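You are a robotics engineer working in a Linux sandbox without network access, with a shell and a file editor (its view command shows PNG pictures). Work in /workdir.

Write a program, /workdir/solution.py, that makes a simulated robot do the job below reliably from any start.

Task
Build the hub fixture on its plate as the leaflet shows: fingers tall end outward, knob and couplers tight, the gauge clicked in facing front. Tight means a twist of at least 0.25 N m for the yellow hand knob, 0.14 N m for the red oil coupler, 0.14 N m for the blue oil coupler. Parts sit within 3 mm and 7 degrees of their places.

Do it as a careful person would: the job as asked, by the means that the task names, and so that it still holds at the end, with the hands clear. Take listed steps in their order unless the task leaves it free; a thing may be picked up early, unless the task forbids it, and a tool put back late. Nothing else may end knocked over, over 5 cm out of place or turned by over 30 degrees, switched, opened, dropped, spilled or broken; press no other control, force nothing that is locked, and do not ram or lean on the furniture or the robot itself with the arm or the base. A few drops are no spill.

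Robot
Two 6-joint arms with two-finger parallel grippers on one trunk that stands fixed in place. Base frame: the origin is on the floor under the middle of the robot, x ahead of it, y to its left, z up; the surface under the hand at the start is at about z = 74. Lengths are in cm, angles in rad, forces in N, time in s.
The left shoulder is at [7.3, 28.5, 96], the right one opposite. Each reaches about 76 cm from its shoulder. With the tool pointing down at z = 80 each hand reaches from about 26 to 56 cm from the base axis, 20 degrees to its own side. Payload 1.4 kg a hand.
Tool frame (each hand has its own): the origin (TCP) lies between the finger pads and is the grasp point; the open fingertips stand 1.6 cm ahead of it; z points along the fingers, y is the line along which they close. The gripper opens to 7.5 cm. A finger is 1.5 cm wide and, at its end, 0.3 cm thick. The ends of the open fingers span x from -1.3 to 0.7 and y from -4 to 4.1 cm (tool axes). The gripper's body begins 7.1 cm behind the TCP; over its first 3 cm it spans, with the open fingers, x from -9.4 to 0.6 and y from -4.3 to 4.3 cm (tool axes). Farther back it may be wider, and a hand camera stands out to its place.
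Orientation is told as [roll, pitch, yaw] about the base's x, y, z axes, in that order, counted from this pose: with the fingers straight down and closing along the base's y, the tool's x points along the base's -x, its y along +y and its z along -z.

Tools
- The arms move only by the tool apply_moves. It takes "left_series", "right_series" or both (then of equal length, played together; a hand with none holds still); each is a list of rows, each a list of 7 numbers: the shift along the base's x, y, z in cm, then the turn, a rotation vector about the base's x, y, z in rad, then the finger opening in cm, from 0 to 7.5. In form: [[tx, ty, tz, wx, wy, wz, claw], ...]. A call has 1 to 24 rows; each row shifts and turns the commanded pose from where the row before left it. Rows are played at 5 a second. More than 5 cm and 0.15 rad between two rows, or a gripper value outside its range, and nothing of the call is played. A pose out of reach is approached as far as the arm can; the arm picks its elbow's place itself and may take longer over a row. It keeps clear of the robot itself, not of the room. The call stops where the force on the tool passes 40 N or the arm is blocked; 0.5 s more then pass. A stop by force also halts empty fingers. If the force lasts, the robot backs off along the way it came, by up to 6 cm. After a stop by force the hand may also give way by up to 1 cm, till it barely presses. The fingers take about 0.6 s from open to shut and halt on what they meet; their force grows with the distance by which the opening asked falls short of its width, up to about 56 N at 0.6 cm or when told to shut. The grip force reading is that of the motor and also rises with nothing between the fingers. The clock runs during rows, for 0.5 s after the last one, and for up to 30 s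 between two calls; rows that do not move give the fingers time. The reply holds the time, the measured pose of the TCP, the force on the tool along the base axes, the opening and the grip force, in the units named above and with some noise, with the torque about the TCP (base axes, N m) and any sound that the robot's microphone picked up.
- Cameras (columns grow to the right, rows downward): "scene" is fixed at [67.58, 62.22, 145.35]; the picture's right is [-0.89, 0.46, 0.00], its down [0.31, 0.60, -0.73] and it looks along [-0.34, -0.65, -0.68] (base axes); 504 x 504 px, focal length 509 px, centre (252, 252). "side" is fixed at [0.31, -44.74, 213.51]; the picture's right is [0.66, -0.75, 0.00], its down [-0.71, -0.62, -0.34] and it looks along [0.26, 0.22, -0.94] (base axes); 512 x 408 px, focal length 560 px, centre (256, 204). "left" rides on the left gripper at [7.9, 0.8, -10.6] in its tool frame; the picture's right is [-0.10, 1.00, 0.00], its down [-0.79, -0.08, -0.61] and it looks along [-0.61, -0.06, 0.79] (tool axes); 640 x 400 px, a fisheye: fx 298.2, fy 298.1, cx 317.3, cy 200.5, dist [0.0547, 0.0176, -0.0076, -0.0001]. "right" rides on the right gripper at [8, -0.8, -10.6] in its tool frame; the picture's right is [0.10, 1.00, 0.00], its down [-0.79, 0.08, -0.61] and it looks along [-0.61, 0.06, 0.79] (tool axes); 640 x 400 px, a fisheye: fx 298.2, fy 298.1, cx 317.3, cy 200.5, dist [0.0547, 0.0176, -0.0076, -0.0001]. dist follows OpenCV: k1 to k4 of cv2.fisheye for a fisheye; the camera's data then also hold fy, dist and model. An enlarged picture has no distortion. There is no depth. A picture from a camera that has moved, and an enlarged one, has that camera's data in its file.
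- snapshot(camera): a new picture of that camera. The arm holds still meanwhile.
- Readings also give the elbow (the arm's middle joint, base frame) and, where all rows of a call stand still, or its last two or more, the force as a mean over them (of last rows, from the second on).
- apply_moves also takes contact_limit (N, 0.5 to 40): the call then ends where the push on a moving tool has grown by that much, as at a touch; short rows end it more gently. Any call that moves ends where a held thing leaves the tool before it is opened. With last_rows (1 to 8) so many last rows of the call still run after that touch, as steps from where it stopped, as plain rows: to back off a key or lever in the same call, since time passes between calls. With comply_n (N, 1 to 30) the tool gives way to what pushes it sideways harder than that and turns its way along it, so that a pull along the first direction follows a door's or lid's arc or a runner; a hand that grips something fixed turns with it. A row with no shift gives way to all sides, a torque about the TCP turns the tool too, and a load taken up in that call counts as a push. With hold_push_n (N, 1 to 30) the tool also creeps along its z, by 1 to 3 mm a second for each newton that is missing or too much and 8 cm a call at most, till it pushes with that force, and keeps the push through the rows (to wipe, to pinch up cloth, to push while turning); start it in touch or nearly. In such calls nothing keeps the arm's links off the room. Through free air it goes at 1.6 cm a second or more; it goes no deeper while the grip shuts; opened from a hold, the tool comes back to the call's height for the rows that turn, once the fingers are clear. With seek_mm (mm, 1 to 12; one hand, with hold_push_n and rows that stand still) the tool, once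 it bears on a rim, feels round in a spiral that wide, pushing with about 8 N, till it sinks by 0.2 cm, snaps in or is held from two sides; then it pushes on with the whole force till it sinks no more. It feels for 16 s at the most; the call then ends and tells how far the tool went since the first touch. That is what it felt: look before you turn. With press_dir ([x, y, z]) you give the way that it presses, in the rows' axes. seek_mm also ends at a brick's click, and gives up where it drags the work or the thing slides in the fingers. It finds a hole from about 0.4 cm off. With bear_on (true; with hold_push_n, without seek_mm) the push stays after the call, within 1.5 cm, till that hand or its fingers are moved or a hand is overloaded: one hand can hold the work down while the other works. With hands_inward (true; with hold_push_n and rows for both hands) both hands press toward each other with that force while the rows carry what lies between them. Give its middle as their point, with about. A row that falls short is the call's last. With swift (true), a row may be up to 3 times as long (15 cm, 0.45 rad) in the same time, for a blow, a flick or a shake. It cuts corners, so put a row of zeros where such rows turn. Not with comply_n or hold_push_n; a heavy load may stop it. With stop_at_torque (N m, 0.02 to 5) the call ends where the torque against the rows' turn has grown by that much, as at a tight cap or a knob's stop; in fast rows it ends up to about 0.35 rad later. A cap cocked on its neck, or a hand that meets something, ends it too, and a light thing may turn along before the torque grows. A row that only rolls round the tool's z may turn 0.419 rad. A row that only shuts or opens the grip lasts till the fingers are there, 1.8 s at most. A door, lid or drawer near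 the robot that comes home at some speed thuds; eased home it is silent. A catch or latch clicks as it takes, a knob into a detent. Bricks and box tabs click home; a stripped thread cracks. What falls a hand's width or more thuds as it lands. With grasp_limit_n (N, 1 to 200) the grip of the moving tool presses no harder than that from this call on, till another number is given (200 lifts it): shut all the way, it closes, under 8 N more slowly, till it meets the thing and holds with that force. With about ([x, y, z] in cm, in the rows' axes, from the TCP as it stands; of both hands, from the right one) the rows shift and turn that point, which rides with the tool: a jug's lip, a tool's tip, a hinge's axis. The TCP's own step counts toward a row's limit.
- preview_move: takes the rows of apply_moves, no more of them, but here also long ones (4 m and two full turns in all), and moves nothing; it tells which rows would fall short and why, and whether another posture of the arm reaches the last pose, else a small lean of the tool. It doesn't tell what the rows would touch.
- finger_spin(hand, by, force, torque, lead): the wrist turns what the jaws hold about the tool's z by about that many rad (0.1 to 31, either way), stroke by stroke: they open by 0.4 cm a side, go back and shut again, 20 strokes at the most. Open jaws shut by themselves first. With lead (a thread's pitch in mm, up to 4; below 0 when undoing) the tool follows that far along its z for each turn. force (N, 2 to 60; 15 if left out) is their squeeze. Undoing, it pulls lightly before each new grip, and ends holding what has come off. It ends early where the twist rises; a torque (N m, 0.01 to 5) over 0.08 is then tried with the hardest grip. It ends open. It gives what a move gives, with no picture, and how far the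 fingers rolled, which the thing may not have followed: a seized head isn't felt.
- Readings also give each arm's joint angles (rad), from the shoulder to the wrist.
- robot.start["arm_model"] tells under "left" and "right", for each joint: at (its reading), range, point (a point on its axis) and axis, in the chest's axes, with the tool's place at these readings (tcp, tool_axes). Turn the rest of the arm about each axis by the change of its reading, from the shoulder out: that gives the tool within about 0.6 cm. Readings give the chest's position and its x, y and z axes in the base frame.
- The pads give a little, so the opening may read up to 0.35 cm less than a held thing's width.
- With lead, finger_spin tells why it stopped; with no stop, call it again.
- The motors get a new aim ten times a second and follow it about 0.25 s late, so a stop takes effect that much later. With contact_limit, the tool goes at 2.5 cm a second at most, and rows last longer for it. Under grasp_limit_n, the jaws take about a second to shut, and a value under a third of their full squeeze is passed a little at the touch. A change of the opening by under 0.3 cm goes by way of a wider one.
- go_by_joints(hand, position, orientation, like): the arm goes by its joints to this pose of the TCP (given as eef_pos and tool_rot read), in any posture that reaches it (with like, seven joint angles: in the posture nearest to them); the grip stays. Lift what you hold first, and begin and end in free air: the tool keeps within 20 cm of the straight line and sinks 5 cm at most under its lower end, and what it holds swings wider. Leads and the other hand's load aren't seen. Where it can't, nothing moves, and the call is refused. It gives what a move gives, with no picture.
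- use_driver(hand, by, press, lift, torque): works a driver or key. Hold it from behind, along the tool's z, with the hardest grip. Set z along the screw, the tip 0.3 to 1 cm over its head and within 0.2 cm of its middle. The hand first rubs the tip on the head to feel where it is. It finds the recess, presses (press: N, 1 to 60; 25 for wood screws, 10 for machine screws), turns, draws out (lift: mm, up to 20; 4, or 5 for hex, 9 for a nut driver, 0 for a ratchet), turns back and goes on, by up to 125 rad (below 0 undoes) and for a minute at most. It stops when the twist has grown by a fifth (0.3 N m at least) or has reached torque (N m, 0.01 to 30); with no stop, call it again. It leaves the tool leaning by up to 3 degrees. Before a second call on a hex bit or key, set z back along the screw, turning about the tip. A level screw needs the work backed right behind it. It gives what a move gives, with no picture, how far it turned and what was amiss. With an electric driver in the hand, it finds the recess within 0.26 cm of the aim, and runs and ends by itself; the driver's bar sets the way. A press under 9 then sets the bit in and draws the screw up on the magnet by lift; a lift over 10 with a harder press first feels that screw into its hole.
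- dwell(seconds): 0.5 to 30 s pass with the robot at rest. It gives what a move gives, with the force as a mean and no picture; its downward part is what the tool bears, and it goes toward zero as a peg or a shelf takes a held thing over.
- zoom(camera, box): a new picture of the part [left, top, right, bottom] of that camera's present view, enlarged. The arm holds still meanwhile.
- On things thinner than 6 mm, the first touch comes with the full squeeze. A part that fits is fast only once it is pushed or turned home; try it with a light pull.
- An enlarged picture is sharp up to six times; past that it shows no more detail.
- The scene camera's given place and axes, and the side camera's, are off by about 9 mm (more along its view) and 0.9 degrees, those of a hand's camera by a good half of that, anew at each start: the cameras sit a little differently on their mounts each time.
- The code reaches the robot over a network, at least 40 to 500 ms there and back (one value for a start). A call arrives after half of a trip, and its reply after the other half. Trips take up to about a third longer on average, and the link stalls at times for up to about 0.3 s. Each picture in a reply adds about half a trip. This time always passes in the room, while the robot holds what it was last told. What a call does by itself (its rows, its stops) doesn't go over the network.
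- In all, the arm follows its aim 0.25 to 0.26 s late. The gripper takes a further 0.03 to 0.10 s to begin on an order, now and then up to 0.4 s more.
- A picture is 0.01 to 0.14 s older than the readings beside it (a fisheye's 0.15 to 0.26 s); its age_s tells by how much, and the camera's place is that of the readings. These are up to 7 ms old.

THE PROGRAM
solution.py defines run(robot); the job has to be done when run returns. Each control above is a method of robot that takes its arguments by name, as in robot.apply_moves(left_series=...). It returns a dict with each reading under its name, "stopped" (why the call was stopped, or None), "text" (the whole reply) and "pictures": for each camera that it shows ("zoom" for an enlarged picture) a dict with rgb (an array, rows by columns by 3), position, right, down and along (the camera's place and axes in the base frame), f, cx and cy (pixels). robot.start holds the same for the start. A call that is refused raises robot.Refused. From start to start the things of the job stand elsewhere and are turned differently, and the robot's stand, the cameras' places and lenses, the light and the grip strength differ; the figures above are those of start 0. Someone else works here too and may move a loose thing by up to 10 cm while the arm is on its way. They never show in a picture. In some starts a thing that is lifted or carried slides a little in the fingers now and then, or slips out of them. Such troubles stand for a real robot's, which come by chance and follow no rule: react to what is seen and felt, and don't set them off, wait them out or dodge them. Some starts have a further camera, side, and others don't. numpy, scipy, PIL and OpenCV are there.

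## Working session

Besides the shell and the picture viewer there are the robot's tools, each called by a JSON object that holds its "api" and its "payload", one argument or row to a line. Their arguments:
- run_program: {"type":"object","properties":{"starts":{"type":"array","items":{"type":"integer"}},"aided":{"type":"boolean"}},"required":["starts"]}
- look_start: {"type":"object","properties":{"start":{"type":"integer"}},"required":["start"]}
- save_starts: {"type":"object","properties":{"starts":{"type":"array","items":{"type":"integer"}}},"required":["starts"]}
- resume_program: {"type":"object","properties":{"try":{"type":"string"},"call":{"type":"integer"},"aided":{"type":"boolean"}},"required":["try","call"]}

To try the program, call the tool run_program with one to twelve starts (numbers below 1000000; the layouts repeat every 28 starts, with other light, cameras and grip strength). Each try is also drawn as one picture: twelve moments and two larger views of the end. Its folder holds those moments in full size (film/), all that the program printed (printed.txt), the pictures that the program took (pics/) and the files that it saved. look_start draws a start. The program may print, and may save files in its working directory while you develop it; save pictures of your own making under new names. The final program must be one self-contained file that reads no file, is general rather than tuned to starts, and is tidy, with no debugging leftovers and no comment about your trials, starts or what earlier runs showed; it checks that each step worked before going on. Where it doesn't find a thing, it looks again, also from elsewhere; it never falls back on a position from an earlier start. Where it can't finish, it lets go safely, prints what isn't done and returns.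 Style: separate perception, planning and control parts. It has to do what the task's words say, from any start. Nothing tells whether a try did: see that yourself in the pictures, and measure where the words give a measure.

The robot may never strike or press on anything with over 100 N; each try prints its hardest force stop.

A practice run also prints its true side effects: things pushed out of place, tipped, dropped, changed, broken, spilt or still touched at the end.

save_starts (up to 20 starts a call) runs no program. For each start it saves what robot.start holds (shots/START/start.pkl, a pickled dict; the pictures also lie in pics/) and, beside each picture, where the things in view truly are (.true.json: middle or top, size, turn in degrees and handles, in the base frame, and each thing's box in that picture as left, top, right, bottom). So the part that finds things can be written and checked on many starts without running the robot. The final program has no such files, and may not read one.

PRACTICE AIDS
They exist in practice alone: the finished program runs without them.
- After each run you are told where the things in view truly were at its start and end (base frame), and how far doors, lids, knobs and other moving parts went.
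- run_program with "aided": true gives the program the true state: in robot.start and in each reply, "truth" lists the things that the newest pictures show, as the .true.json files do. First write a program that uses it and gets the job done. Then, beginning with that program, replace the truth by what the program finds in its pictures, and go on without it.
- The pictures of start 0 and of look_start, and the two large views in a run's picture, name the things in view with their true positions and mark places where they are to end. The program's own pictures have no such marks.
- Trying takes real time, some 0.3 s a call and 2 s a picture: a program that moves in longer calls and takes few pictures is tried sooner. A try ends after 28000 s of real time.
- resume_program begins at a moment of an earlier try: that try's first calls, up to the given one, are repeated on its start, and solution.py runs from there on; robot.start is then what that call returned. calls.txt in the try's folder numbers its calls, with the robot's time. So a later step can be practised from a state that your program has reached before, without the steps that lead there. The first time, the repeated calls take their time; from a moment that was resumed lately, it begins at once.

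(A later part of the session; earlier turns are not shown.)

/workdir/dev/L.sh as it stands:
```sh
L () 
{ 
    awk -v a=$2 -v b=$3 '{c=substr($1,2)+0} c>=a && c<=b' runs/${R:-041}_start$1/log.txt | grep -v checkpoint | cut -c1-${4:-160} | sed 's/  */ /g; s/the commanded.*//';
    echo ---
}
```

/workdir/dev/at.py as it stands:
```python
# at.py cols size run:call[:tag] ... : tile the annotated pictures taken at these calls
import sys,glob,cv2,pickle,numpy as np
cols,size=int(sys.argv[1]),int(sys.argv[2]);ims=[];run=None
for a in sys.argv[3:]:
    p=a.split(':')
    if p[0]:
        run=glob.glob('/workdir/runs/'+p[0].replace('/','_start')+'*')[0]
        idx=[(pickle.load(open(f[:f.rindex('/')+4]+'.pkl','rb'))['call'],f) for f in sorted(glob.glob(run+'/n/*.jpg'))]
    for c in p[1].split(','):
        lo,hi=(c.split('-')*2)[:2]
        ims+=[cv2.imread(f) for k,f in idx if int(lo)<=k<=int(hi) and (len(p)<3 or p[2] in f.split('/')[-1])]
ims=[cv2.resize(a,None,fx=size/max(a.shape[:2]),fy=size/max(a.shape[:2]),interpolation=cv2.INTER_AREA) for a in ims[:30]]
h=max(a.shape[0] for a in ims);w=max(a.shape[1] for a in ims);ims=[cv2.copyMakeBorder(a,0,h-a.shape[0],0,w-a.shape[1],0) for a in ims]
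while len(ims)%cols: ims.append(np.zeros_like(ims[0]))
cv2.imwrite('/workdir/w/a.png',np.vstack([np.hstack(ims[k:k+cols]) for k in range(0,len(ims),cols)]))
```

View /workdir/runs/047_start127/film.png

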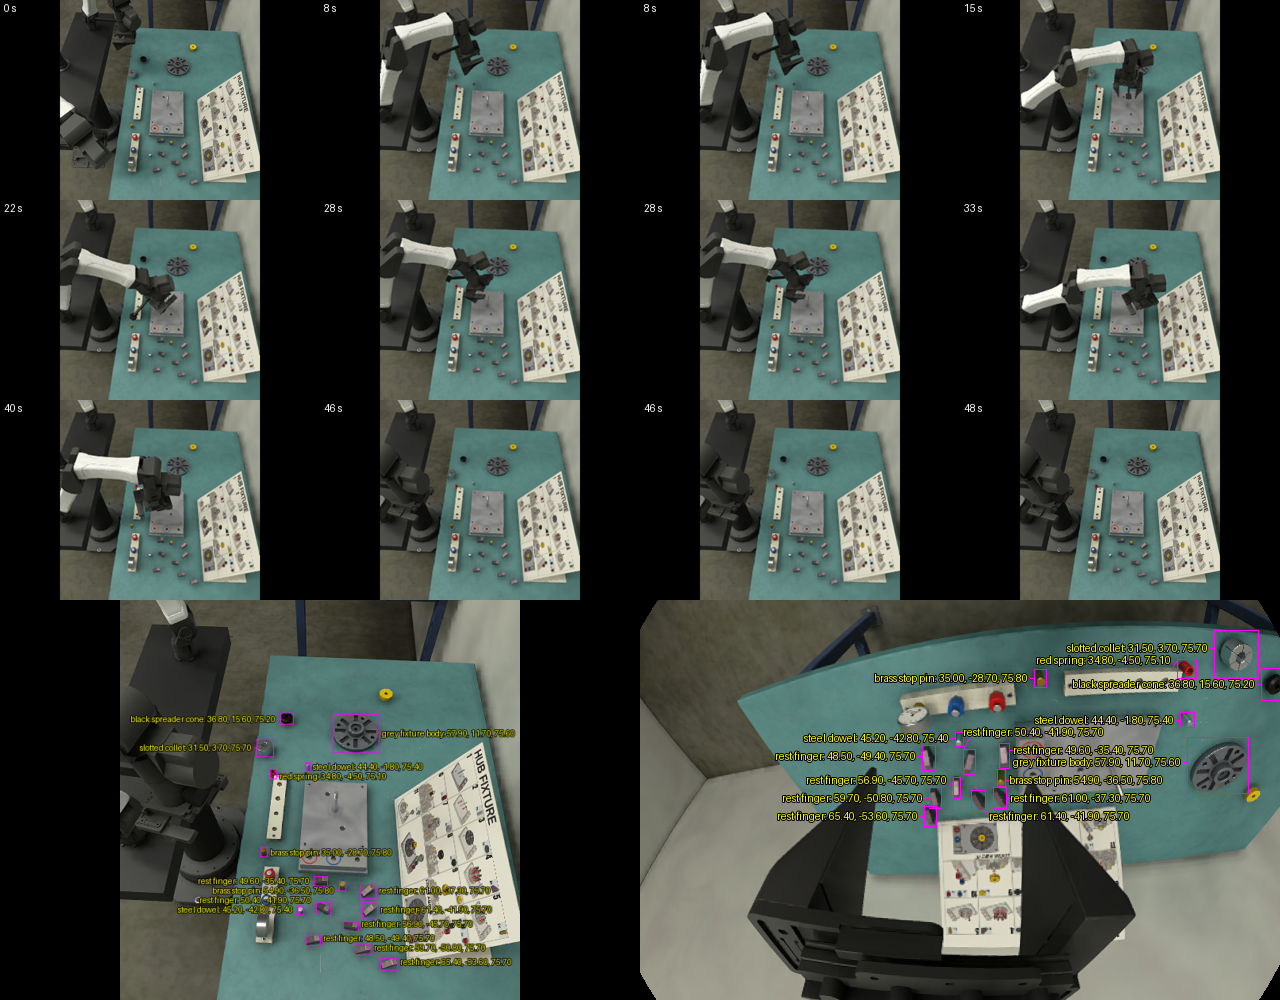

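```bash
cd /workdir; source dev/L.sh; R=047; L 113 645 812 170 | grep -v moving; python dev/at.py 5 340 047/113:650-735:refind 047/113:650-660:held 047/113:655-718:scan  047/113:655-718:inspect 047/113:728-760:confirm 047/113:785-815:held
```

```text
[646] tighten [0.165 0.215 0.335 0.425 0.495 0.575] 0.08
[649] base 0.75 1654 [ 0.004 -0.155 0.025 -0.002 -0.002 0.005]
[649] seated knob 0.90 165 [-0.042 -0.009 0.332 -0.004 -0.015 -0.25 ] 1.00
[649] == plan red coupler 0.08 right 4.30 tilt 0.00 0 up 0.00 roll 0.00 direct [ 26.636 -36.101 76. ] 0.00
[651] other 0.7558663 0.75029683 0.03
[651] refind red coupler 0.7558663 [-0.21 -0.098 0.198] -0.00
[653] at grasp [-0.102 0.085 -0.045] [-0.126 -0.014 0.274]
[654] gripped red coupler 2.38 55.00
[656] held 0.06 101 101 [-0.028 -0.003 0.118] [-0.017 0.473 -0. ] 0.00
[656] !! the red coupler is not in the hand as it should be
[657] stopped: apply_moves stopped in row 1 (right hand): the held thing left the tool; 
[657] !! while putting aside: stopped in row 1 (right hand): the held thing left the tool; 
[717] missing []
[717] == plan red coupler 0.34 right 4.30 tilt 0.00 0 up 0.00 roll 0.00 direct [ 22.825 -50.803 74.9 ] 0.00
[721] other 0.5038924 0.5608365 91.96
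[721] refind red coupler 0.5038924 [ 0.277 0.68 -0.15 ] 0.00
[721] neighbour gauge 0.66463125 [-0.06 -0.021 0. ]
[721] == plan red coupler 0.68 right 4.30 tilt 10.00 0 up 0.00 roll 0.00 direct [ 23.102 -50.123 74.9 ] 0.01
[724] other 0.52093196 0.5679193 91.98
[724] refind red coupler 0.52093196 [ 0.205 -0.193 0.105] 0.00
[724] neighbour gauge 0.6361154 [0.026 0.012 0. ]
[726] at grasp [-0.174 0.124 -0.13 ] [ 0.252 0.122 -0.231]
[727] gripped red coupler 0.00 42.40
[728] !! the red coupler is not between the pads
[729] == plan red coupler 1.61 right 4.30 tilt 8.00 0 up 0.00 roll 0.00 direct [ 23.308 -50.316 74.9 ] 0.01
[732] other 0.00 0.085219055 180.00
[734] other 0.37778032 0.56138456 0.02
[734] confirm red coupler 0.56138456 [-0.82 1.392 0. 0. 0. -0. ]
[734] == plan red coupler 1.61 right 4.30 tilt 8.00 0 up 0.00 roll 0.00 direct [ 22.488 -48.924 74.9 ] 0.02
[739] at grasp [-0.083 0.041 -0.024] [0.057 0.014 0.27 ]
[740] gripped red coupler 0.00 37.60
[741] !! the red coupler is not between the pads
[742] == plan red coupler 3.03 right 4.30 tilt 29.00 0 up 0.00 roll 0.00 direct [ 22.488 -48.924 74.9 ] 0.02
[745] other 0.37048268 0.44841272 92.00
[747] other 0.5170278 0.5535315 0.01
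[747] confirm red coupler 0.5535315 [ 0.109 -0.915 0. -0. 0. 0. ]
[747] == plan red coupler 2.57 right 4.30 tilt 35.00 0 up 0.00 roll 0.00 direct [ 22.597 -49.839 74.9 ] 0.01
[751] at grasp [-0.096 0.131 -0.11 ] [ 0.487 0.438 -0.289]
[752] gripped red coupler 2.77 55.00
[753] !! the red coupler is not between the pads
[754] == plan red coupler 3.41 right 4.30 tilt 8.00 0 up 0.00 roll 0.00 direct [ 22.597 -49.839 74.9 ] 0.01
[758] other 0.3048913 0.29814807 92.00
[760] other 0.51496637 0.5385718 91.99
[760] confirm red coupler 0.51496637 [-0.427 0.147 -0. 0. -0. -0. ]
[760] == plan red coupler 3.15 right 3.10 tilt 10.00 0 up 0.00 roll 0.00 direct [ 22.171 -49.692 74.9 ] 0.01
[763] refind red coupler 0.5012821 [0.321 0.035 0.061] 0.00
[763] neighbour gauge 0.5801635 [0.099 0.137 0. ]
[765] at grasp [ 0.119 -0.064 0.062] [-0.144 -0.349 -0.124]
[766] gripped red coupler 0.00 42.30
[767] !! the red coupler is not between the pads
[768] == plan red coupler 4.37 right 4.30 tilt 35.00 0 up 0.00 roll 0.00 direct [ 22.492 -49.657 74.9 ] 0.01
[770] other 0.3819423 0.5438676 92.00
[772] other 0.50203216 0.53741306 91.96
[772] confirm red coupler 0.50203216 [-0.327 -0.494 0. 0. -0.001 -0. ]
[772] == plan red coupler 4.00 right 3.10 tilt 34.00 0 up 0.00 roll 0.00 direct [ 22.165 -50.151 74.9 ] 0.05
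[775] refind red coupler 0.63783175 [ 0.261 -0.246 0.019] 0.00
[775] neighbour gauge 0.63977647 [-0.061 -0.093 0. ]
[775] == plan red coupler 4.26 right 4.30 tilt 35.00 0 up 0.00 roll 0.00 direct [ 22.426 -50.396 74.9 ] 0.06
[778] other 0.4078982 0.56365174 92.02
[780] other 0.58870864 0.57199055 0.03
[780] confirm red coupler 0.58870864 [ 0.043 -0.013 -0. -0. 0. 0. ]
[780] == plan red coupler 4.26 right 4.30 tilt 35.00 0 up 0.00 roll 0.00 direct [ 22.469 -50.41 74.9 ] 0.04
[784] at grasp [ 0.029 0.029 -0.068] [0.174 0.183 0.206]
[785] gripped red coupler 2.69 55.40
[787] held 0.22 209 211 [-0.183 0.045 -0.082] [ 0.026 -0.516 -0.051] 2.69
[787] !! the red coupler is not in the hand as it should be
[790] held 0.24 210 210 [-0.505 0.131 0.465] [-0.121 0.186 0.239] 2.69
[790] !! while putting aside: the red coupler is not in the hand as it should be
[797] missing []
[797] == plan red coupler 0.10 right 4.30 tilt 0.00 0 up 0.00 roll 0.00 direct [ 29.378 -62.621 74.9 ] 0.02
[799] other 0.5236607 0.53153056 0.03
[799] refind red coupler 0.5236607 [-0.187 0.227 0.032] -0.00
[801] at grasp [0.013 0.009 0.077] [-0.055 -0.077 -0.049]
[802] gripped red coupler 3.51 55.10
[803] !! the red coupler is not between the pads
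[804] == plan red coupler 0.68 right 4.30 tilt 20.00 0 up 0.00 roll 0.00 direct [ 29.191 -62.395 74.9 ] 0.01
[806] other 0.55813634 0.5651796 0.03
[806] refind red coupler 0.55813634 [-0.003 -0.183 -0.133] 0.00
[808] at grasp [-0.008 0.063 0.144] [-0.122 0.081 0.121]
[809] gripped red coupler 2.37 54.10
[811] held 0.35 153 154 [-0.037 0.008 0.148] [0.018 0.122 0.018] 2.34
---
```

View /workdir/w/a.png

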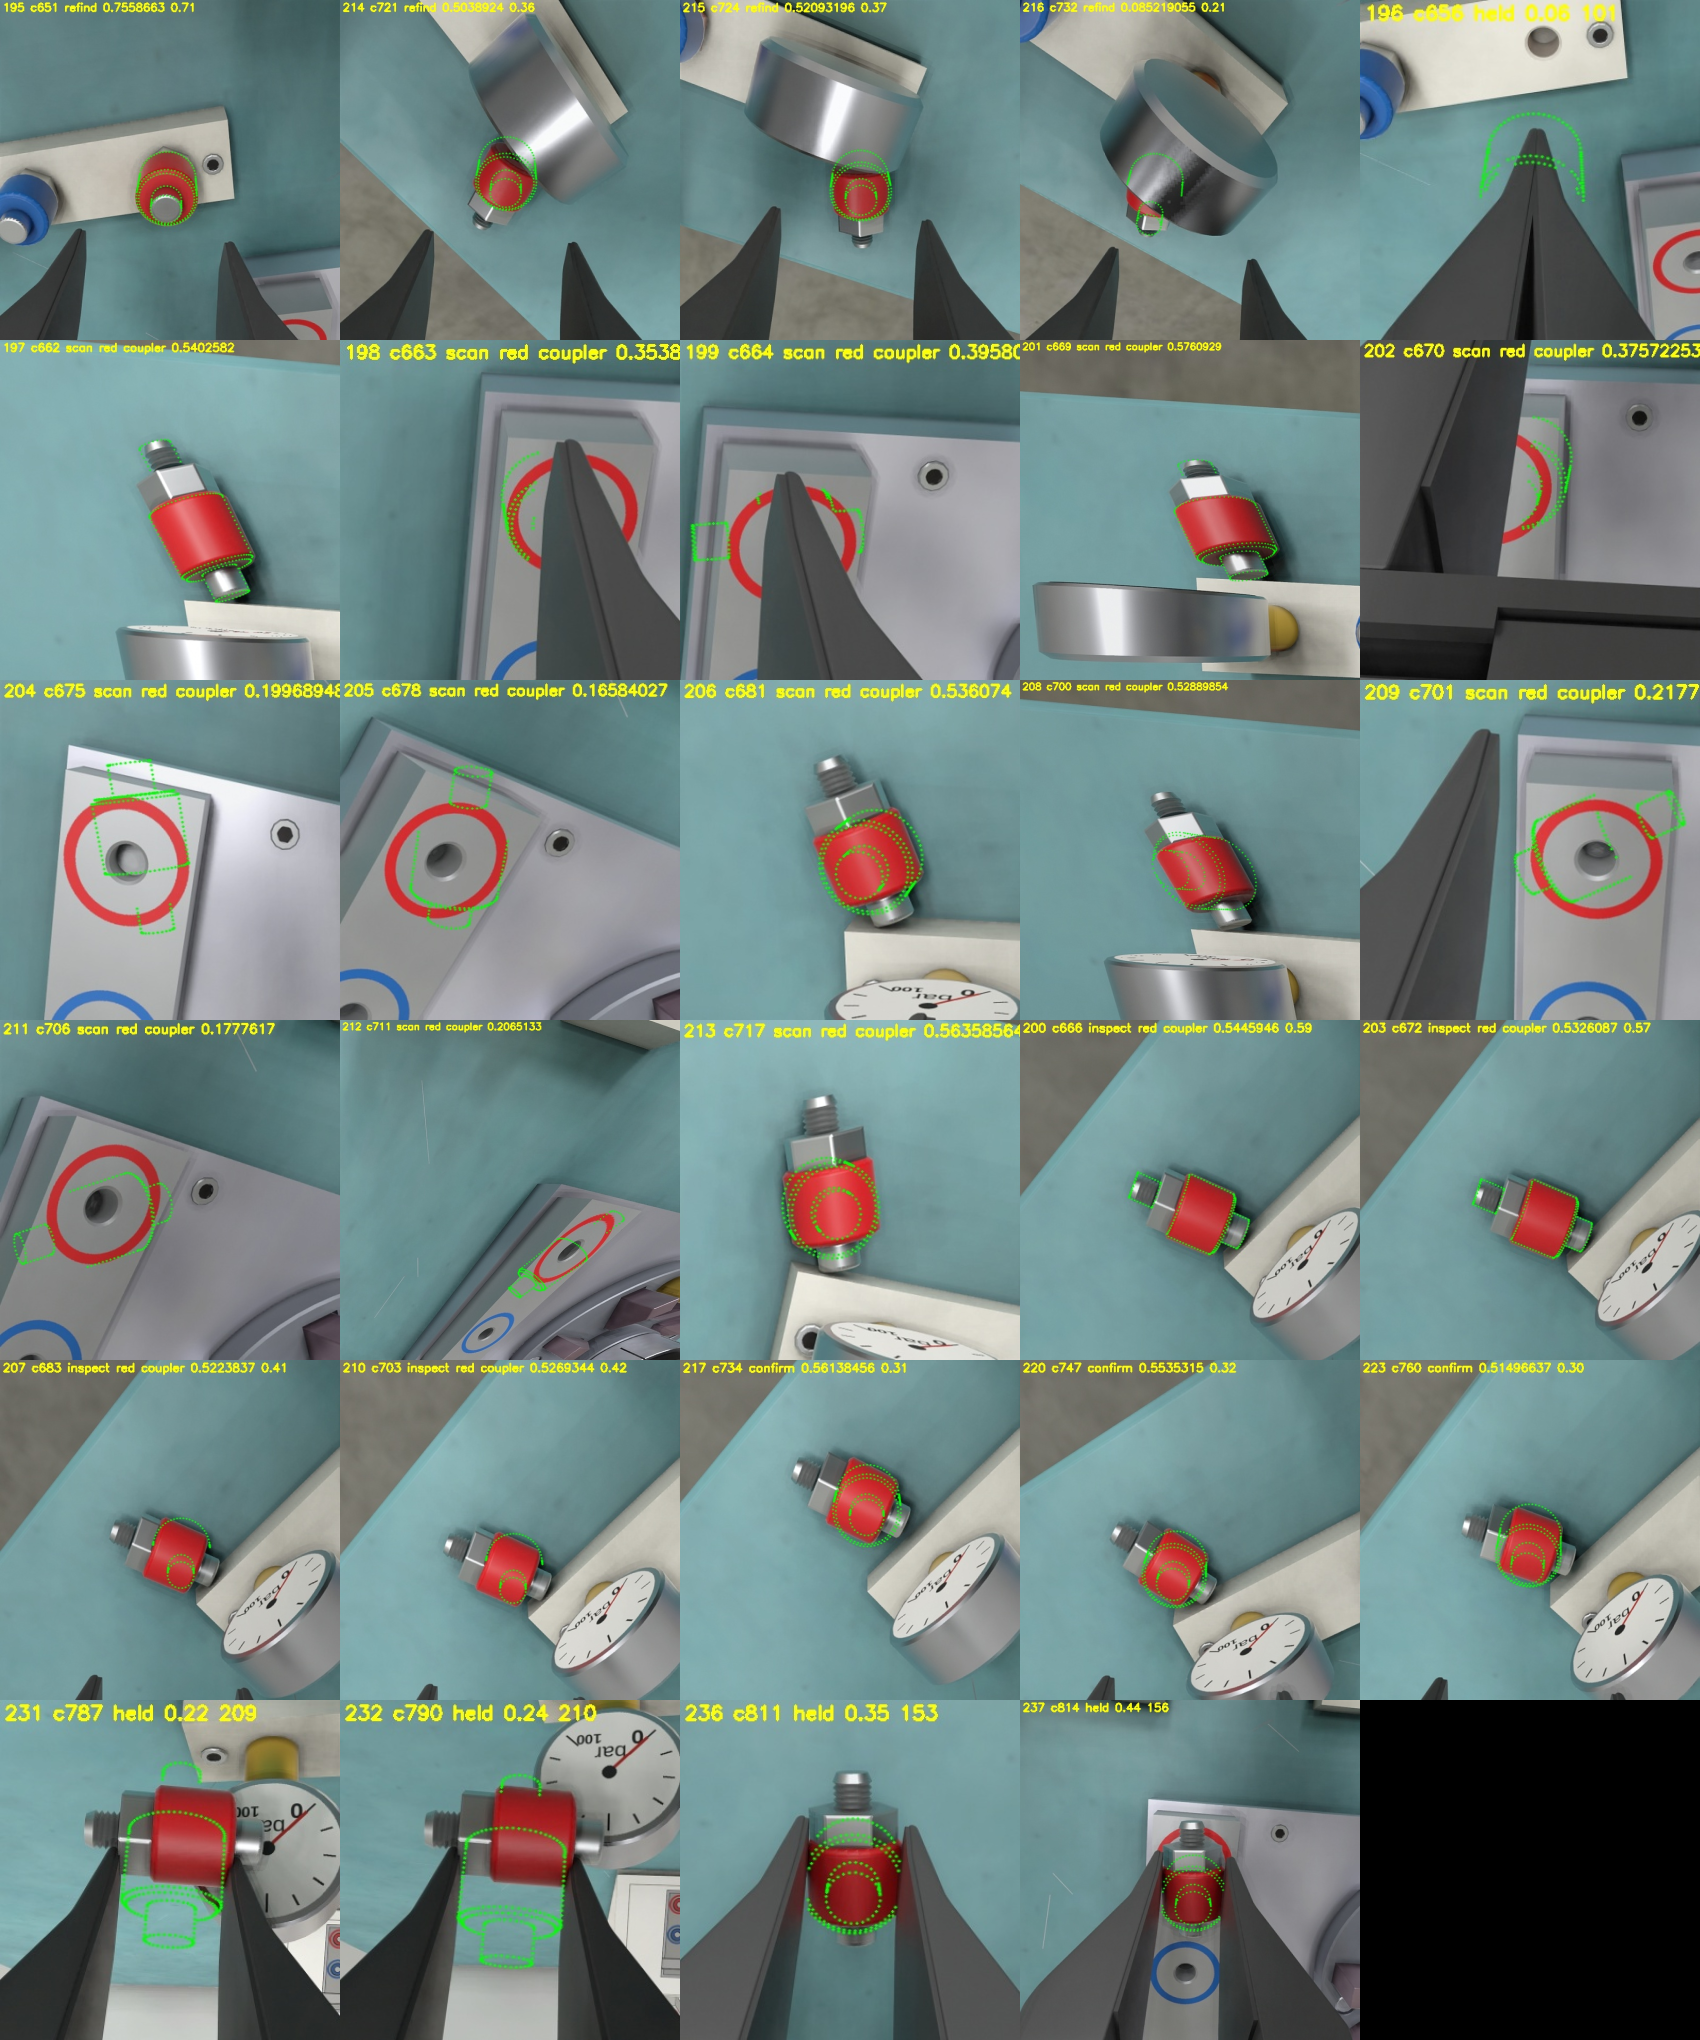

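```bash
cd /workdir; wc -l src/*; cat dev/mk.sh; cat src/a_geometry.py src/b_models.py
```

```text
   252 src/a_geometry.py
   253 src/b_models.py
   140 src/c_linkage.py
   246 src/d_edges.py
   131 src/e_scene.py
   276 src/f_finding.py
    80 src/g_planning.py
   291 src/h_grasps.py
   165 src/i_arm.py
   160 src/k_job.py
   231 src/l_handling.py
   297 src/m_screwing.py
   105 src/n_run.py
  2627 total
#!/bin/bash
cd /workdir; cat src/*.py "$@" > solution.py; python -m py_compile solution.py && wc -l solution.py
import collections
import contextlib
import functools
import itertools
import math

import cv2
import numpy as np
from scipy import ndimage
from scipy.spatial import ConvexHull
from scipy.spatial.transform import Rotation

# =============================================================================
# Geometry (lengths in cm, angles in rad, poses as 4 x 4 matrices)
# =============================================================================

UP = np.array([0.0, 0.0, 1.0])
DEG = math.pi / 180


def pose(position=(0, 0, 0), rotation=None):
    out = np.eye(4)
    out[:3, 3] = position
    if rotation is not None:
        out[:3, :3] = rotation
    return out


def inverse(frame):
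    return pose(-frame[:3, :3].T @ frame[:3, 3], frame[:3, :3].T)


def carry(frame, points):
    return np.asarray(points, float) @ frame[:3, :3].T + frame[:3, 3]


def turn(vector):
    return cv2.Rodrigues(np.asarray(vector, float).reshape(3, 1))[0]


def turn_vector(rotation):
    return Rotation.from_matrix(rotation).as_rotvec()


def about_x(angle):
    cos, sin = math.cos(angle), math.sin(angle)
    return np.array([(1, 0, 0), (0, cos, -sin), (0, sin, cos)])


def about_y(angle):
    cos, sin = math.cos(angle), math.sin(angle)
    return np.array([(cos, 0, sin), (0, 1, 0), (-sin, 0, cos)])


def about_z(angle):
    cos, sin = math.cos(angle), math.sin(angle)
    return np.array([(cos, -sin, 0), (sin, cos, 0), (0, 0, 1)])


def upright(x, y, z, yaw=0.0):
    return pose((x, y, z), about_z(yaw))


def yaw_of(frame):
    return math.atan2(frame[1, 0] - frame[0, 1], frame[0, 0] + frame[1, 1])


def lean_of(frame):
    return math.acos(np.clip(frame[2, 2], -1, 1))


def wrap(angle, period=2 * math.pi):
    return (angle + period / 2) % period - period / 2


def unit(vector):
    return vector / np.maximum(np.linalg.norm(vector, axis=-1, keepdims=True), 1e-12)


def twist(step):
    return pose(step[:3], turn(step[3:]))


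def twist_of(frame):
    return np.r_[frame[:3, 3], turn_vector(frame[:3, :3])]


def blend(first, second, share):
    swing = turn_vector(second[:3, :3] @ first[:3, :3].T)
    return pose(first[:3, 3] + share * (second[:3, 3] - first[:3, 3]),
                turn(share * swing) @ first[:3, :3])


def turned(frame, rotation, pivot):
    return pose(pivot + rotation @ (frame[:3, 3] - pivot), rotation @ frame[:3, :3])


def shifted(frame, offset):
    return pose(frame[:3, 3] + offset, frame[:3, :3])


def outside_box(columns, low, high):
    """How far each point, given as a column, lies outside a box."""
    return np.maximum(low[:, None] - columns, columns - high[:, None]).max(axis=0)


class Solid:
    """A convex body, given by its corners."""

    def __init__(self, corners):
        self.corners = np.asarray(corners, float)
        hull = ConvexHull(self.corners)
        planes = np.unique(hull.equations.round(5), axis=0)
        self.normals, self.offsets, self.facets = planes[:, :3], planes[:, 3], self.corners[hull.simplices]
        self.low, self.high, self.volume = self.corners.min(axis=0), self.corners.max(axis=0), hull.volume

    @property
    def centroid(self):
        inner = self.corners.mean(axis=0)
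        volumes = np.abs(np.linalg.det(self.facets - inner))
        return np.average((self.facets.sum(axis=1) + inner) / 4, axis=0, weights=volumes)

    def skin(self, spacing):
        """Points all over the surface."""
        count = math.ceil(np.ptp(self.corners, axis=0).max() / spacing)
        shares = np.array([(a, b, count - a - b) for a in range(count + 1) for b in range(count + 1 - a)]) / count
        points = np.vstack([self.corners, (shares @ self.facets).reshape(-1, 3)])
        return points[np.unique(np.round(points / (0.8 * spacing)), axis=0, return_index=True)[1]]

    def outline(self):
        """The corners and, on a large body, points between them."""
        size = (self.high - self.low).max()
        return self.corners if size < 5 else self.skin(size / 8)

    def distance(self, points):
        """A lower bound of the distance of each point, negative inside."""
        return (self.normals @ points.T + self.offsets[:, None]).max(axis=0)

    def hides(self, eye, points, margin):
        """Which points lie behind the body, grown by the margin, as seen from the eye."""
        height = (self.normals @ eye + self.offsets - margin)[:, None]
        slope = self.normals @ (points - eye).T
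        if ((height > 0) & (height + slope > 0)).all(axis=1).any():
            return np.zeros(len(points), bool)
        with np.errstate(divide="ignore", invalid="ignore"):
            share = -height / slope
        enter = np.where(slope < 0, share, 0).max(axis=0)
        leave = np.where(slope >= 0, share, 1).min(axis=0)
        return np.maximum(enter, 0) < np.minimum(leave, 1)


class Shape:
    """The visible edges of a thing and the convex bodies that it is made of."""

    def __init__(self, spacing):
        self.spacing = spacing
        self.points, self.tangents = np.zeros((0, 3)), np.zeros((0, 3))
        self.walls, self.solids = [], []

    def count(self, length):
        return max(2, round(length / self.spacing))

    def line(self, start, end):
        start, end = np.asarray(start, float), np.asarray(end, float)
        count = self.count(np.linalg.norm(end - start))
        shares = (np.arange(count)[:, None] + 1) / (count + 1)
        self.points = np.vstack([self.points, start + shares * (end - start)])
        self.tangents = np.vstack([self.tangents, np.tile(unit(end - start), (count, 1))])
        return self

    def loop(self, corners):
        for start, end in zip(corners, np.roll(corners, 1, axis=0)):
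            self.line(start, end)
        return self

    def ring(self, radius, z, frame=np.eye(4)):
        angles = np.linspace(0, 2 * math.pi, max(14, self.count(6.3 * radius)), endpoint=False)
        cos, sin = np.cos(angles), np.sin(angles)
        self.points = np.vstack([self.points, carry(frame, np.c_[radius * cos, radius * sin, z + 0 * cos])])
        self.tangents = np.vstack([self.tangents, np.c_[-sin, cos, 0 * cos] @ frame[:3, :3].T])
        return self

    def prism(self, first, second):
        first, second = np.asarray(first, float), np.asarray(second, float)
        self.loop(first).loop(second)
        for start, end in zip(first, second):
            self.line(start, end)
        self.solids.append(Solid(np.vstack([first, second])))
        return self

    def box(self, x0, x1, y0, y1, z0, z1):
        outline = [(x0, y0), (x1, y0), (x1, y1), (x0, y1)]
        return self.prism([(x, y, z0) for x, y in outline], [(x, y, z1) for x, y in outline])

    def lathe(self, *profile, frame=np.eye(4), rims=True, walls=True):
        """A convex round body about the z axis of the frame, from (radius, z) pairs going upward."""
        angles = np.linspace(0, 2 * math.pi, 24, endpoint=False)
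        self.solids.append(Solid(carry(frame, [(radius * math.cos(angle), radius * math.sin(angle), z)
                                               for radius, z in profile for angle in angles])))
        for (low_radius, low), (high_radius, high) in zip(profile, profile[1:]):
            if walls and high - low > 0.3:
                count = self.count(high - low)
                shares = (np.arange(count) + 1) / (count + 1)
                self.walls.append((frame, low_radius + shares * (high_radius - low_radius),
                                   low + shares * (high - low), (high_radius - low_radius) / (high - low)))
        for radius, z in profile if rims else ():
            self.ring(radius, z, frame)
        return self

    def add(self, shape, frame):
        """Take in another shape that stands in this frame."""
        self.points = np.vstack([self.points, carry(frame, shape.points)])
        self.tangents = np.vstack([self.tangents, shape.tangents @ frame[:3, :3].T])
        self.walls += [(frame @ wall[0], *wall[1:]) for wall in shape.walls]
        self.solids += [Solid(carry(frame, solid.corners)) for solid in shape.solids]
        return self

    def edges(self, eye):
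        """Points and directions of the edges and outlines, and which of them the eye sees."""
        points, tangents = [self.points], [self.tangents]
        for frame, radii, heights, taper in self.walls:
            x, y, z = carry(inverse(frame), eye)
            touch = (radii[0] + taper * (z - heights[0])) / max(math.hypot(x, y), 1e-6)
            for sign in (1, -1):
                angle = math.atan2(y, x) + sign * math.acos(min(1.0, max(-1.0, touch)))
                cos, sin = math.cos(angle), math.sin(angle)
                inward = 1.0 if abs(touch) < 1 else 0.5
                points.append(carry(frame, np.c_[inward * radii * cos, inward * radii * sin, heights]))
                tangents.append(np.tile(frame[:3, :3] @ unit(np.array([taper * cos, taper * sin, 1])), (len(radii), 1)))
        points, tangents = np.vstack(points), np.vstack(tangents)
        return points, tangents, ~self.hides(eye, points, -0.012)

    def hides(self, eye, points, margin):
        hidden = np.zeros(len(points), bool)
        for solid in self.solids:
            hidden |= solid.hides(eye, points, margin)
        return hidden

    def room(self, columns, wanted, enough):
        """The least distance that is left beyond what each point (a column) wants, or enough if that is less."""
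        for solid in self.solids:
            near = outside_box(columns, solid.low, solid.high) < wanted + enough
            if near.any():
                enough = min(enough, (solid.distance(columns[:, near].T) - wanted[near]).min())
        return enough

    def corners(self):
        return np.vstack([solid.corners for solid in self.solids])


# =============================================================================
# Models: the hand, the bench, the fixture and its parts
# =============================================================================

TABLE_Z, STAND_EDGE = 74.0, 16.0
OPEN = 7.5
PLATE_THICKNESS, MANIFOLD_HEIGHT, STUD_HEIGHT, RACK_HEIGHT = 2.0, 2.5, 9.4, 2.0
DISC_HEIGHT, BOSS_HEIGHT, POCKET_DEPTH, POCKET_MIDDLE = 1.6, 3.2, 1.0, 4.59
DOWEL_HOLES = [(2.105, -5.081), (-2.105, 5.081)]
PIN_HOLES = [(5.081, 2.105), (-5.081, -2.105)]
PORTS = {"red coupler": (-5.8, -14.5), "blue coupler": (0.0, -14.5), "gauge": (5.8, -14.5)}
RACK_SEATS = {"red coupler": 6.1, "blue coupler": 0.0, "gauge": -6.1}


def finger_outline(gap):
    """The edges of both of the gripper's fingers that stand out in the hand's camera."""
    shape = Shape(0.17)
    for sign in (1, -1):
        tip, knee, root, inner_tip, heel, back = (np.array([x, sign * (y + gap / 2), z]) for x, y, z in (
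            (0.532, 0.268, 1.642), (0.508, 0.78, -1.127), (0.573, 2.46, -5.267),
            (0.321, 0.015, 1.806), (-1.29, -0.021, 0.844), (-4.426, 0.18, -2.721)))
        for start, end in ((tip, knee), (knee, root), (inner_tip, heel), (heel, back), (tip, inner_tip)):
            shape.line(0.92 * start + 0.08 * end, 0.08 * start + 0.92 * end)
    return shape


@functools.lru_cache(maxsize=96)
def hand_shape(gap):
    """Fingers, gripper body and wrist in the tool frame."""
    shape = Shape(1.0)
    sections = [(1.8, 0.1, 0.5, 0.27), (0.84, -1.3, 0.55, 0.43), (-1.13, -3.05, 0.55, 0.8),
                (-2.72, -4.45, 0.57, 1.45), (-4.9, -7.4, 0.6, 2.35), (-5.6, -9.4, 0.6, 2.5), (-7.1, -9.4, 0.6, 2.5)]
    for sign in (1, -1):
        loops = [[(back, sign * gap / 2, z), (front, sign * gap / 2, z), (front, sign * (gap / 2 + thick), z),
                  (back, sign * (gap / 2 + thick), z)] for z, back, front, thick in sections]
        for lower, upper in zip(loops, loops[1:]):
            shape.prism(lower, upper)
    shape.box(-9.4, 0.6, -4.3, 4.3, -8.7, -6.9).box(-9.0, -4.4, -3.5, 3.5, -11.3, -8.7)
    return shape.lathe((3.0, -19.0), (3.0, -8.7), frame=pose((-4.4, 0, 0)))


@functools.lru_cache(maxsize=64)
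def hand_skin(gap):
    """Points on the hand and its camera, and the room that each of them should keep."""
    side = [(8.75, -9.8), (10.3, -11.8), (8.45, -13.2), (6.95, -11.2)]
    camera = Shape(1.0).prism(*([(x, y, z) for x, z in side] for y in (-2.1, 2.1))).box(-1.5, 7.5, -1.3, 1.3, -12.4, -11.2)
    points = np.vstack([solid.skin(0.35 if solid.corners[:, 2].min() > -3 else 0.8)
                        for solid in hand_shape(gap).solids + camera.solids])
    if gap <= 1.5:
        points = np.vstack([points, points[np.abs(points[:, 1] - gap / 2) < 0.01] * (1, 0, 1)])
    return points, np.interp(np.linalg.norm(points, axis=1), (2.5, 7, 14), (0.1, 0.3, 0.7))


def plate_shape():
    """The origin is the foot of the stud, x points away from the robot."""
    shape = Shape(0.4).box(-8.5, 8.5, -17, 9, -PLATE_THICKNESS, 0).box(-8, 8, -16.5, -12.5, 0, MANIFOLD_HEIGHT)
    shape.lathe((0.493, 0), (0.493, STUD_HEIGHT), rims=False).ring(0.395, STUD_HEIGHT)
    for x, y in DOWEL_HOLES:
        shape.ring(0.64, 0, upright(x, y, 0))
    for x, y in itertools.product((-7.3, 7.3), (-10, 7.8)):
        shape.ring(0.215, 0.125, upright(x, y, 0))
    for name, (x, y) in PORTS.items():
        for radius in (0.51,) if name == "gauge" else (0.52, 1.5, 1.82):
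            shape.ring(radius, MANIFOLD_HEIGHT, upright(x, y, 0))
    return shape


def rack_shape(half_width, half_length, height, screws, holes=()):
    shape = Shape(0.4).box(-half_width, half_width, -half_length, half_length, 0, height)
    for sign in (1, -1):
        shape.ring(0.215, height + 0.12, upright(0, sign * screws, 0))
        for y in holes:
            shape.ring(0.54, height, upright(0, sign * y, 0))
    return shape


def bar_shape(section, half_length):
    """A long bar along y, in pieces that stay convex in a fisheye's picture."""
    shape, cuts = Shape(5.0), np.linspace(-half_length, half_length, math.ceil(half_length / 7) + 1)
    for ends in zip(cuts, cuts[1:]):
        shape.prism(*([(x, y, z) for x, z in section] for y in ends))
    return shape


def stand_shape():
    """The robot's own beam with the two shoulders on it, in the base frame."""
    shape = bar_shape([(-20, 80.5), (STAND_EDGE, 80.5), (STAND_EDGE, 86), (-20, 86)], 42.5)
    for y in (-30, 30):
        shape.lathe((5.8, 86), (5.8, 104), frame=pose((6, y, 0)))
    return shape


def leaflet_shape(half_width):
    """The origin is the middle of its front edge."""
    return bar_shape([(0, 0), (13.5, 26.5), (19, 0)], half_width)


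def body_shape():
    shape = Shape(0.25).lathe((6.71, 0), (6.8, 0.09), (6.8, DISC_HEIGHT - 0.09), (6.71, DISC_HEIGHT))
    shape.lathe((2.4, DISC_HEIGHT), (2.4, BOSS_HEIGHT - 0.08), (2.32, BOSS_HEIGHT)).ring(1.54, BOSS_HEIGHT)
    for index in range(8):
        shape.loop(carry(upright(0, 0, DISC_HEIGHT, index * 45 * DEG),
                         [(2.98, -0.625, 0), (6.2, -0.625, 0), (6.2, 0.625, 0), (2.98, 0.625, 0)]))
    for holes, radius in ((DOWEL_HOLES, 0.63), (PIN_HOLES, 0.54)):
        for x, y in holes:
            shape.ring(radius, DISC_HEIGHT, upright(x, y, 0))
    return shape


def finger_shape():
    """The tall end lies toward +x."""
    side = [(-1.55, 0), (1.55, 0), (1.55, 3.4), (0.48, 3.4), (-1.55, 1.52)]
    return Shape(0.14).prism(*([(x, y, z) for x, z in side] for y in (-0.59, 0.59)))


def knob_shape():
    corners = [(radius * math.cos(angle), radius * math.sin(angle)) for lobe in range(8)
               for radius, angle in ((2.075, (45 * lobe - 7.5) * DEG), (2.075, (45 * lobe + 7.5) * DEG),
                                     (1.975, (45 * lobe + 22.5) * DEG))]
    shape = Shape(0.15).lathe((0.9, 0), (0.9, 0.4), rims=False).lathe((1.99, 0.4), (1.99, 1.8), rims=False)
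    return shape.ring(0.54, 1.8).loop([(x, y, 0.4) for x, y in corners]).loop([(x, y, 1.8) for x, y in corners])


def coupler_shape():
    """The origin lies under the hexagon; the threaded stem hangs below it."""
    shape = Shape(0.13).lathe((1.19, 0.85), (1.19, 2.68), (1.09, 2.78)).lathe((0.58, 2.78), (0.58, 3.6))
    return shape.lathe((1.25, 0), (1.25, 0.85), rims=False, walls=False).lathe((0.48, -0.9), (0.48, 0))


def gauge_shape():
    """The origin lies under the brass neck, the dial faces -x."""
    case = pose((0, 0, 4.1), about_y(math.pi / 2))
    shape = Shape(0.18).lathe((2.38, -1.05), (2.48, -0.95), (2.48, 0.9), (2.38, 1.0), frame=case)
    shape.ring(2.19, -1.05, case).ring(0.21, -1.08, case)
    return shape.lathe((0.85, 0), (0.85, 1.8), rims=False).ring(0.85, 0).lathe((0.48, -1.2), (0.48, 0))


ROUND, FULL = 0.0, 2 * math.pi
CLOSINGS = np.array([(0.0, 1.0, 0.0), (1.0, 0.0, 0.0)])


class Kind:
    """A sort of part: its shape, the turn about z after which it is the same again, and how it is held.

    The pads close along its y or, across that, along its x, and find it so wide. Each purchase tells at which x
    they take it when it stands, down to which z they reach, and what that costs.
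    """

    def __init__(self, name, shape, colour, period, widths, purchases, force, weight=0.3, flips=False, mirrors=False):
        self.name, self.shape, self.colour, self.period = name, shape, colour, period
        self.widths, self.purchases, self.force, self.flips, self.mirrors = widths, purchases, force, flips, mirrors
        self.weight, corners = weight, shape.corners
        self.radius, self.height = np.linalg.norm(corners[:, :2], axis=1).max(), corners[:, 2].max()
        self.middle = np.array([0, 0, self.height / 2])
        self.skin = np.vstack([solid.skin(0.8) for solid in shape.solids])
        self.balance = np.average([solid.centroid for solid in shape.solids], axis=0,
                                  weights=[solid.volume for solid in shape.solids])

    def coloured(self, frame):
        """The corners of what shows the part's own colour; polished sides mirror the table instead."""
        corners = carry(frame, self.shape.corners)
        return corners[corners[:, 2] > corners[:, 2].mean()] if self.mirrors else corners

    def tipped(self, across, degrees):
        """The pose on the ground, with the middle over the origin, when it is tipped about a line of closing."""
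        tip = turn(degrees * DEG * CLOSINGS[across])
        return pose((*-(tip @ self.middle)[:2], -(self.shape.corners @ tip[2]).min()), tip)

    def basins(self):
        """Each way to rest: the line and the degrees of its tip, and how far it may be off and still sink back."""
        basins = []
        for across in (0, 1) if self.period == FULL else (0,):
            heights = [carry(self.tipped(across, degrees), self.balance)[2] for degrees in range(360)]
            for degrees in range(-140 if self.period == FULL else 0, 91 if self.flips or self.period == FULL else 181):
                back, forth = (next(step for step in range(360) if heights[(degrees + sign * (step + 1)) % 360]
                                    <= heights[(degrees + sign * step) % 360]) for sign in (-1, 1))
                if back and forth and (back + forth > 20 or not degrees):
                    basins.append((across, degrees, -back, forth))
        return basins

    def rests(self, standing):
        """Poses in which it can stand as it is to be fitted, or else rest otherwise, with its middle over the origin."""
        for across, degrees, _, _ in self.basins:
            if standing == (degrees == 0) and (degrees or not across):
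                period = self.period if degrees % 180 == 0 else math.pi if self.flips else FULL
                for yaw in np.arange(0, max(period, 0.01), min(20 * DEG, 0.8 / self.radius)):
                    yield upright(0, 0, 0, yaw) @ self.tipped(across, degrees)

    def settled(self, frame, level):
        """The rest on this level that is nearest to a pose."""
        rest = max((self.tipped(*basin[:2]) for basin in self.basins), key=lambda rest: rest[2, :3] @ frame[2, :3])
        return upright(*carry(frame, self.middle)[:2], level, yaw_of(frame @ inverse(rest))) @ rest

    @functools.lru_cache(maxsize=None)
    def face(self, across):
        """The points of its middle plane at which it has its full width between the pads."""
        steps = np.arange(-3, 7, 0.125)
        points = np.array([side * CLOSINGS[1 - across] + z * UP for side in steps for z in steps])
        half = (np.ptp(self.shape.corners @ CLOSINGS[across]) / 2 - 0.075) * CLOSINGS[across]
        inside = [np.min([solid.distance(points + sign * half) for solid in self.shape.solids], axis=0) < 0
                  for sign in (1, -1)]
        return points[inside[0] & inside[1]]


DOWEL = Kind("dowel", Shape(0.1).lathe((0.48, 0), (0.6, 0.12), (0.6, 2.68), (0.48, 2.8)),
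             "steel", ROUND, (1.2, 1.2), [(0, 1.62, 0), (0, 2.1, 1.2)], 30, flips=True, mirrors=True)
BODY = Kind("body", body_shape(), "steel", math.pi, (4.8, 4.8), [(0, 1.85, 0)], 200, 6.0)
FINGER = Kind("finger", finger_shape(), "mauve", FULL, (1.18, 3.1), [(0.4, 1.35, 0), (0.9, 2.0, 0.35), (1.0, 2.4, 0.7)], 200, 0.7)
PIN = Kind("pin", Shape(0.12).lathe((0.4, 0), (0.48, 0.08), (0.48, 0.87))
           .lathe((0.6, 0.87), (0.695, 0.97), (0.695, 3.58), (0.575, 3.7)),
           "yellow", ROUND, (1.39, 1.39), [(0, 1.9, 0), (0, 2.6, 0.6)], 30)
SPRING = Kind("spring", Shape(0.1).lathe((0.85, 0), (0.85, 2.2)).ring(0.555, 2.2),
              "red", ROUND, (1.7, 1.7), [(0, 0.65, 0), (0.35, 0.65, 0.8), (-0.35, 0.65, 0.8), (0, 1.15, 1.3)], 30, flips=True)
COLLET = Kind("collet", Shape(0.16).lathe((1.49, 0), (1.49, 0.88)).lathe((2.3, 0.88), (2.3, 3.4)).ring(1.025, 3.4),
              "steel", ROUND, (4.6, 4.6), [(0, 1.7, 0)], 30, 1.5, mirrors=True)
CONE = Kind("cone", Shape(0.15).lathe((0.9, 0), (1.9, 1.15), (1.9, 2.05), (1.4, 2.4)).ring(0.59, 2.4),
            "black", ROUND, (3.8, 3.8), [(0, 1.15, 0)], 25, 0.8, mirrors=True)
KNOB = Kind("knob", knob_shape(), "yellow", 45 * DEG, (4.13, 4.13), [(0, 0.35, 0)], 200)
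RED_COUPLER = Kind("red coupler", coupler_shape(), "red", ROUND, (2.5, 2.5), [(0, 0.9, 0)], 200, 0.7)
BLUE_COUPLER = Kind("blue coupler", coupler_shape(), "blue", ROUND, (2.5, 2.5), [(0, 0.9, 0)], 200, 0.7)
GAUGE = Kind("gauge", gauge_shape(), "steel", FULL, (4.96, 2.05), [(0, 3.1, 0)], 200, 1.5)

PLATE = plate_shape()
RACK = rack_shape(1.6, 9.35, RACK_HEIGHT, 8.2)
SPARE_RACK = rack_shape(1.8, 9.55, 1.5, 8.75, (2.25, 6.75))
LEAFLET = leaflet_shape(20.7)
STAND = stand_shape()
BENCH_PLAN = {"rack": (RACK, -14.85, -25.55), "spare rack": (SPARE_RACK, -15.55, 0.75),
              "leaflet": (leaflet_shape(38), 15, 0)}
TABLE_SPAN = np.array([(-23.4, -68.0), (45.5, 60.5)])


DOWEL_DEPTH, PIN_DEPTH, RECESS_FLOOR = 1.4, 0.9, 2.4
SEATS = {
    DOWEL: [pose((x, y, -DOWEL_DEPTH)) for x, y in DOWEL_HOLES],
    BODY: [pose()],
    FINGER: [upright(0, 0, DISC_HEIGHT - POCKET_DEPTH, index * 45 * DEG) @ pose((POCKET_MIDDLE, 0, 0))
             for index in (0, 1, 7, 2, 6, 3, 5, 4)],
    PIN: [pose((x, y, DISC_HEIGHT - PIN_DEPTH)) for x, y in PIN_HOLES],
    SPRING: [pose((0, 0, RECESS_FLOOR))],
    COLLET: [pose((0, 0, RECESS_FLOOR))],
    CONE: [pose((0, 0, 4.7))],
    KNOB: [pose((0, 0, 7.1))],
    **{kind: [pose((*PORTS[kind.name], MANIFOLD_HEIGHT))] for kind in (RED_COUPLER, BLUE_COUPLER, GAUGE)}}
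RIMS = {DOWEL: [DOWEL_DEPTH], BODY: [STUD_HEIGHT, 2.8 - DOWEL_DEPTH], FINGER: [POCKET_DEPTH], PIN: [PIN_DEPTH],
        SPRING: [STUD_HEIGHT - RECESS_FLOOR], COLLET: [STUD_HEIGHT - RECESS_FLOOR, SPRING.height, BOSS_HEIGHT - RECESS_FLOOR],
        CONE: [STUD_HEIGHT - 4.7], KNOB: [STUD_HEIGHT - 7.1], RED_COUPLER: [0.9], BLUE_COUPLER: [0.9], GAUGE: [1.2]}
TIGHT, PITCH = {KNOB: 0.25, RED_COUPLER: 0.14, BLUE_COUPLER: 0.14}, 0.15
FASTENED = [*TIGHT, GAUGE]
COUNTS = {kind: len(seats) for kind, seats in SEATS.items()}
```

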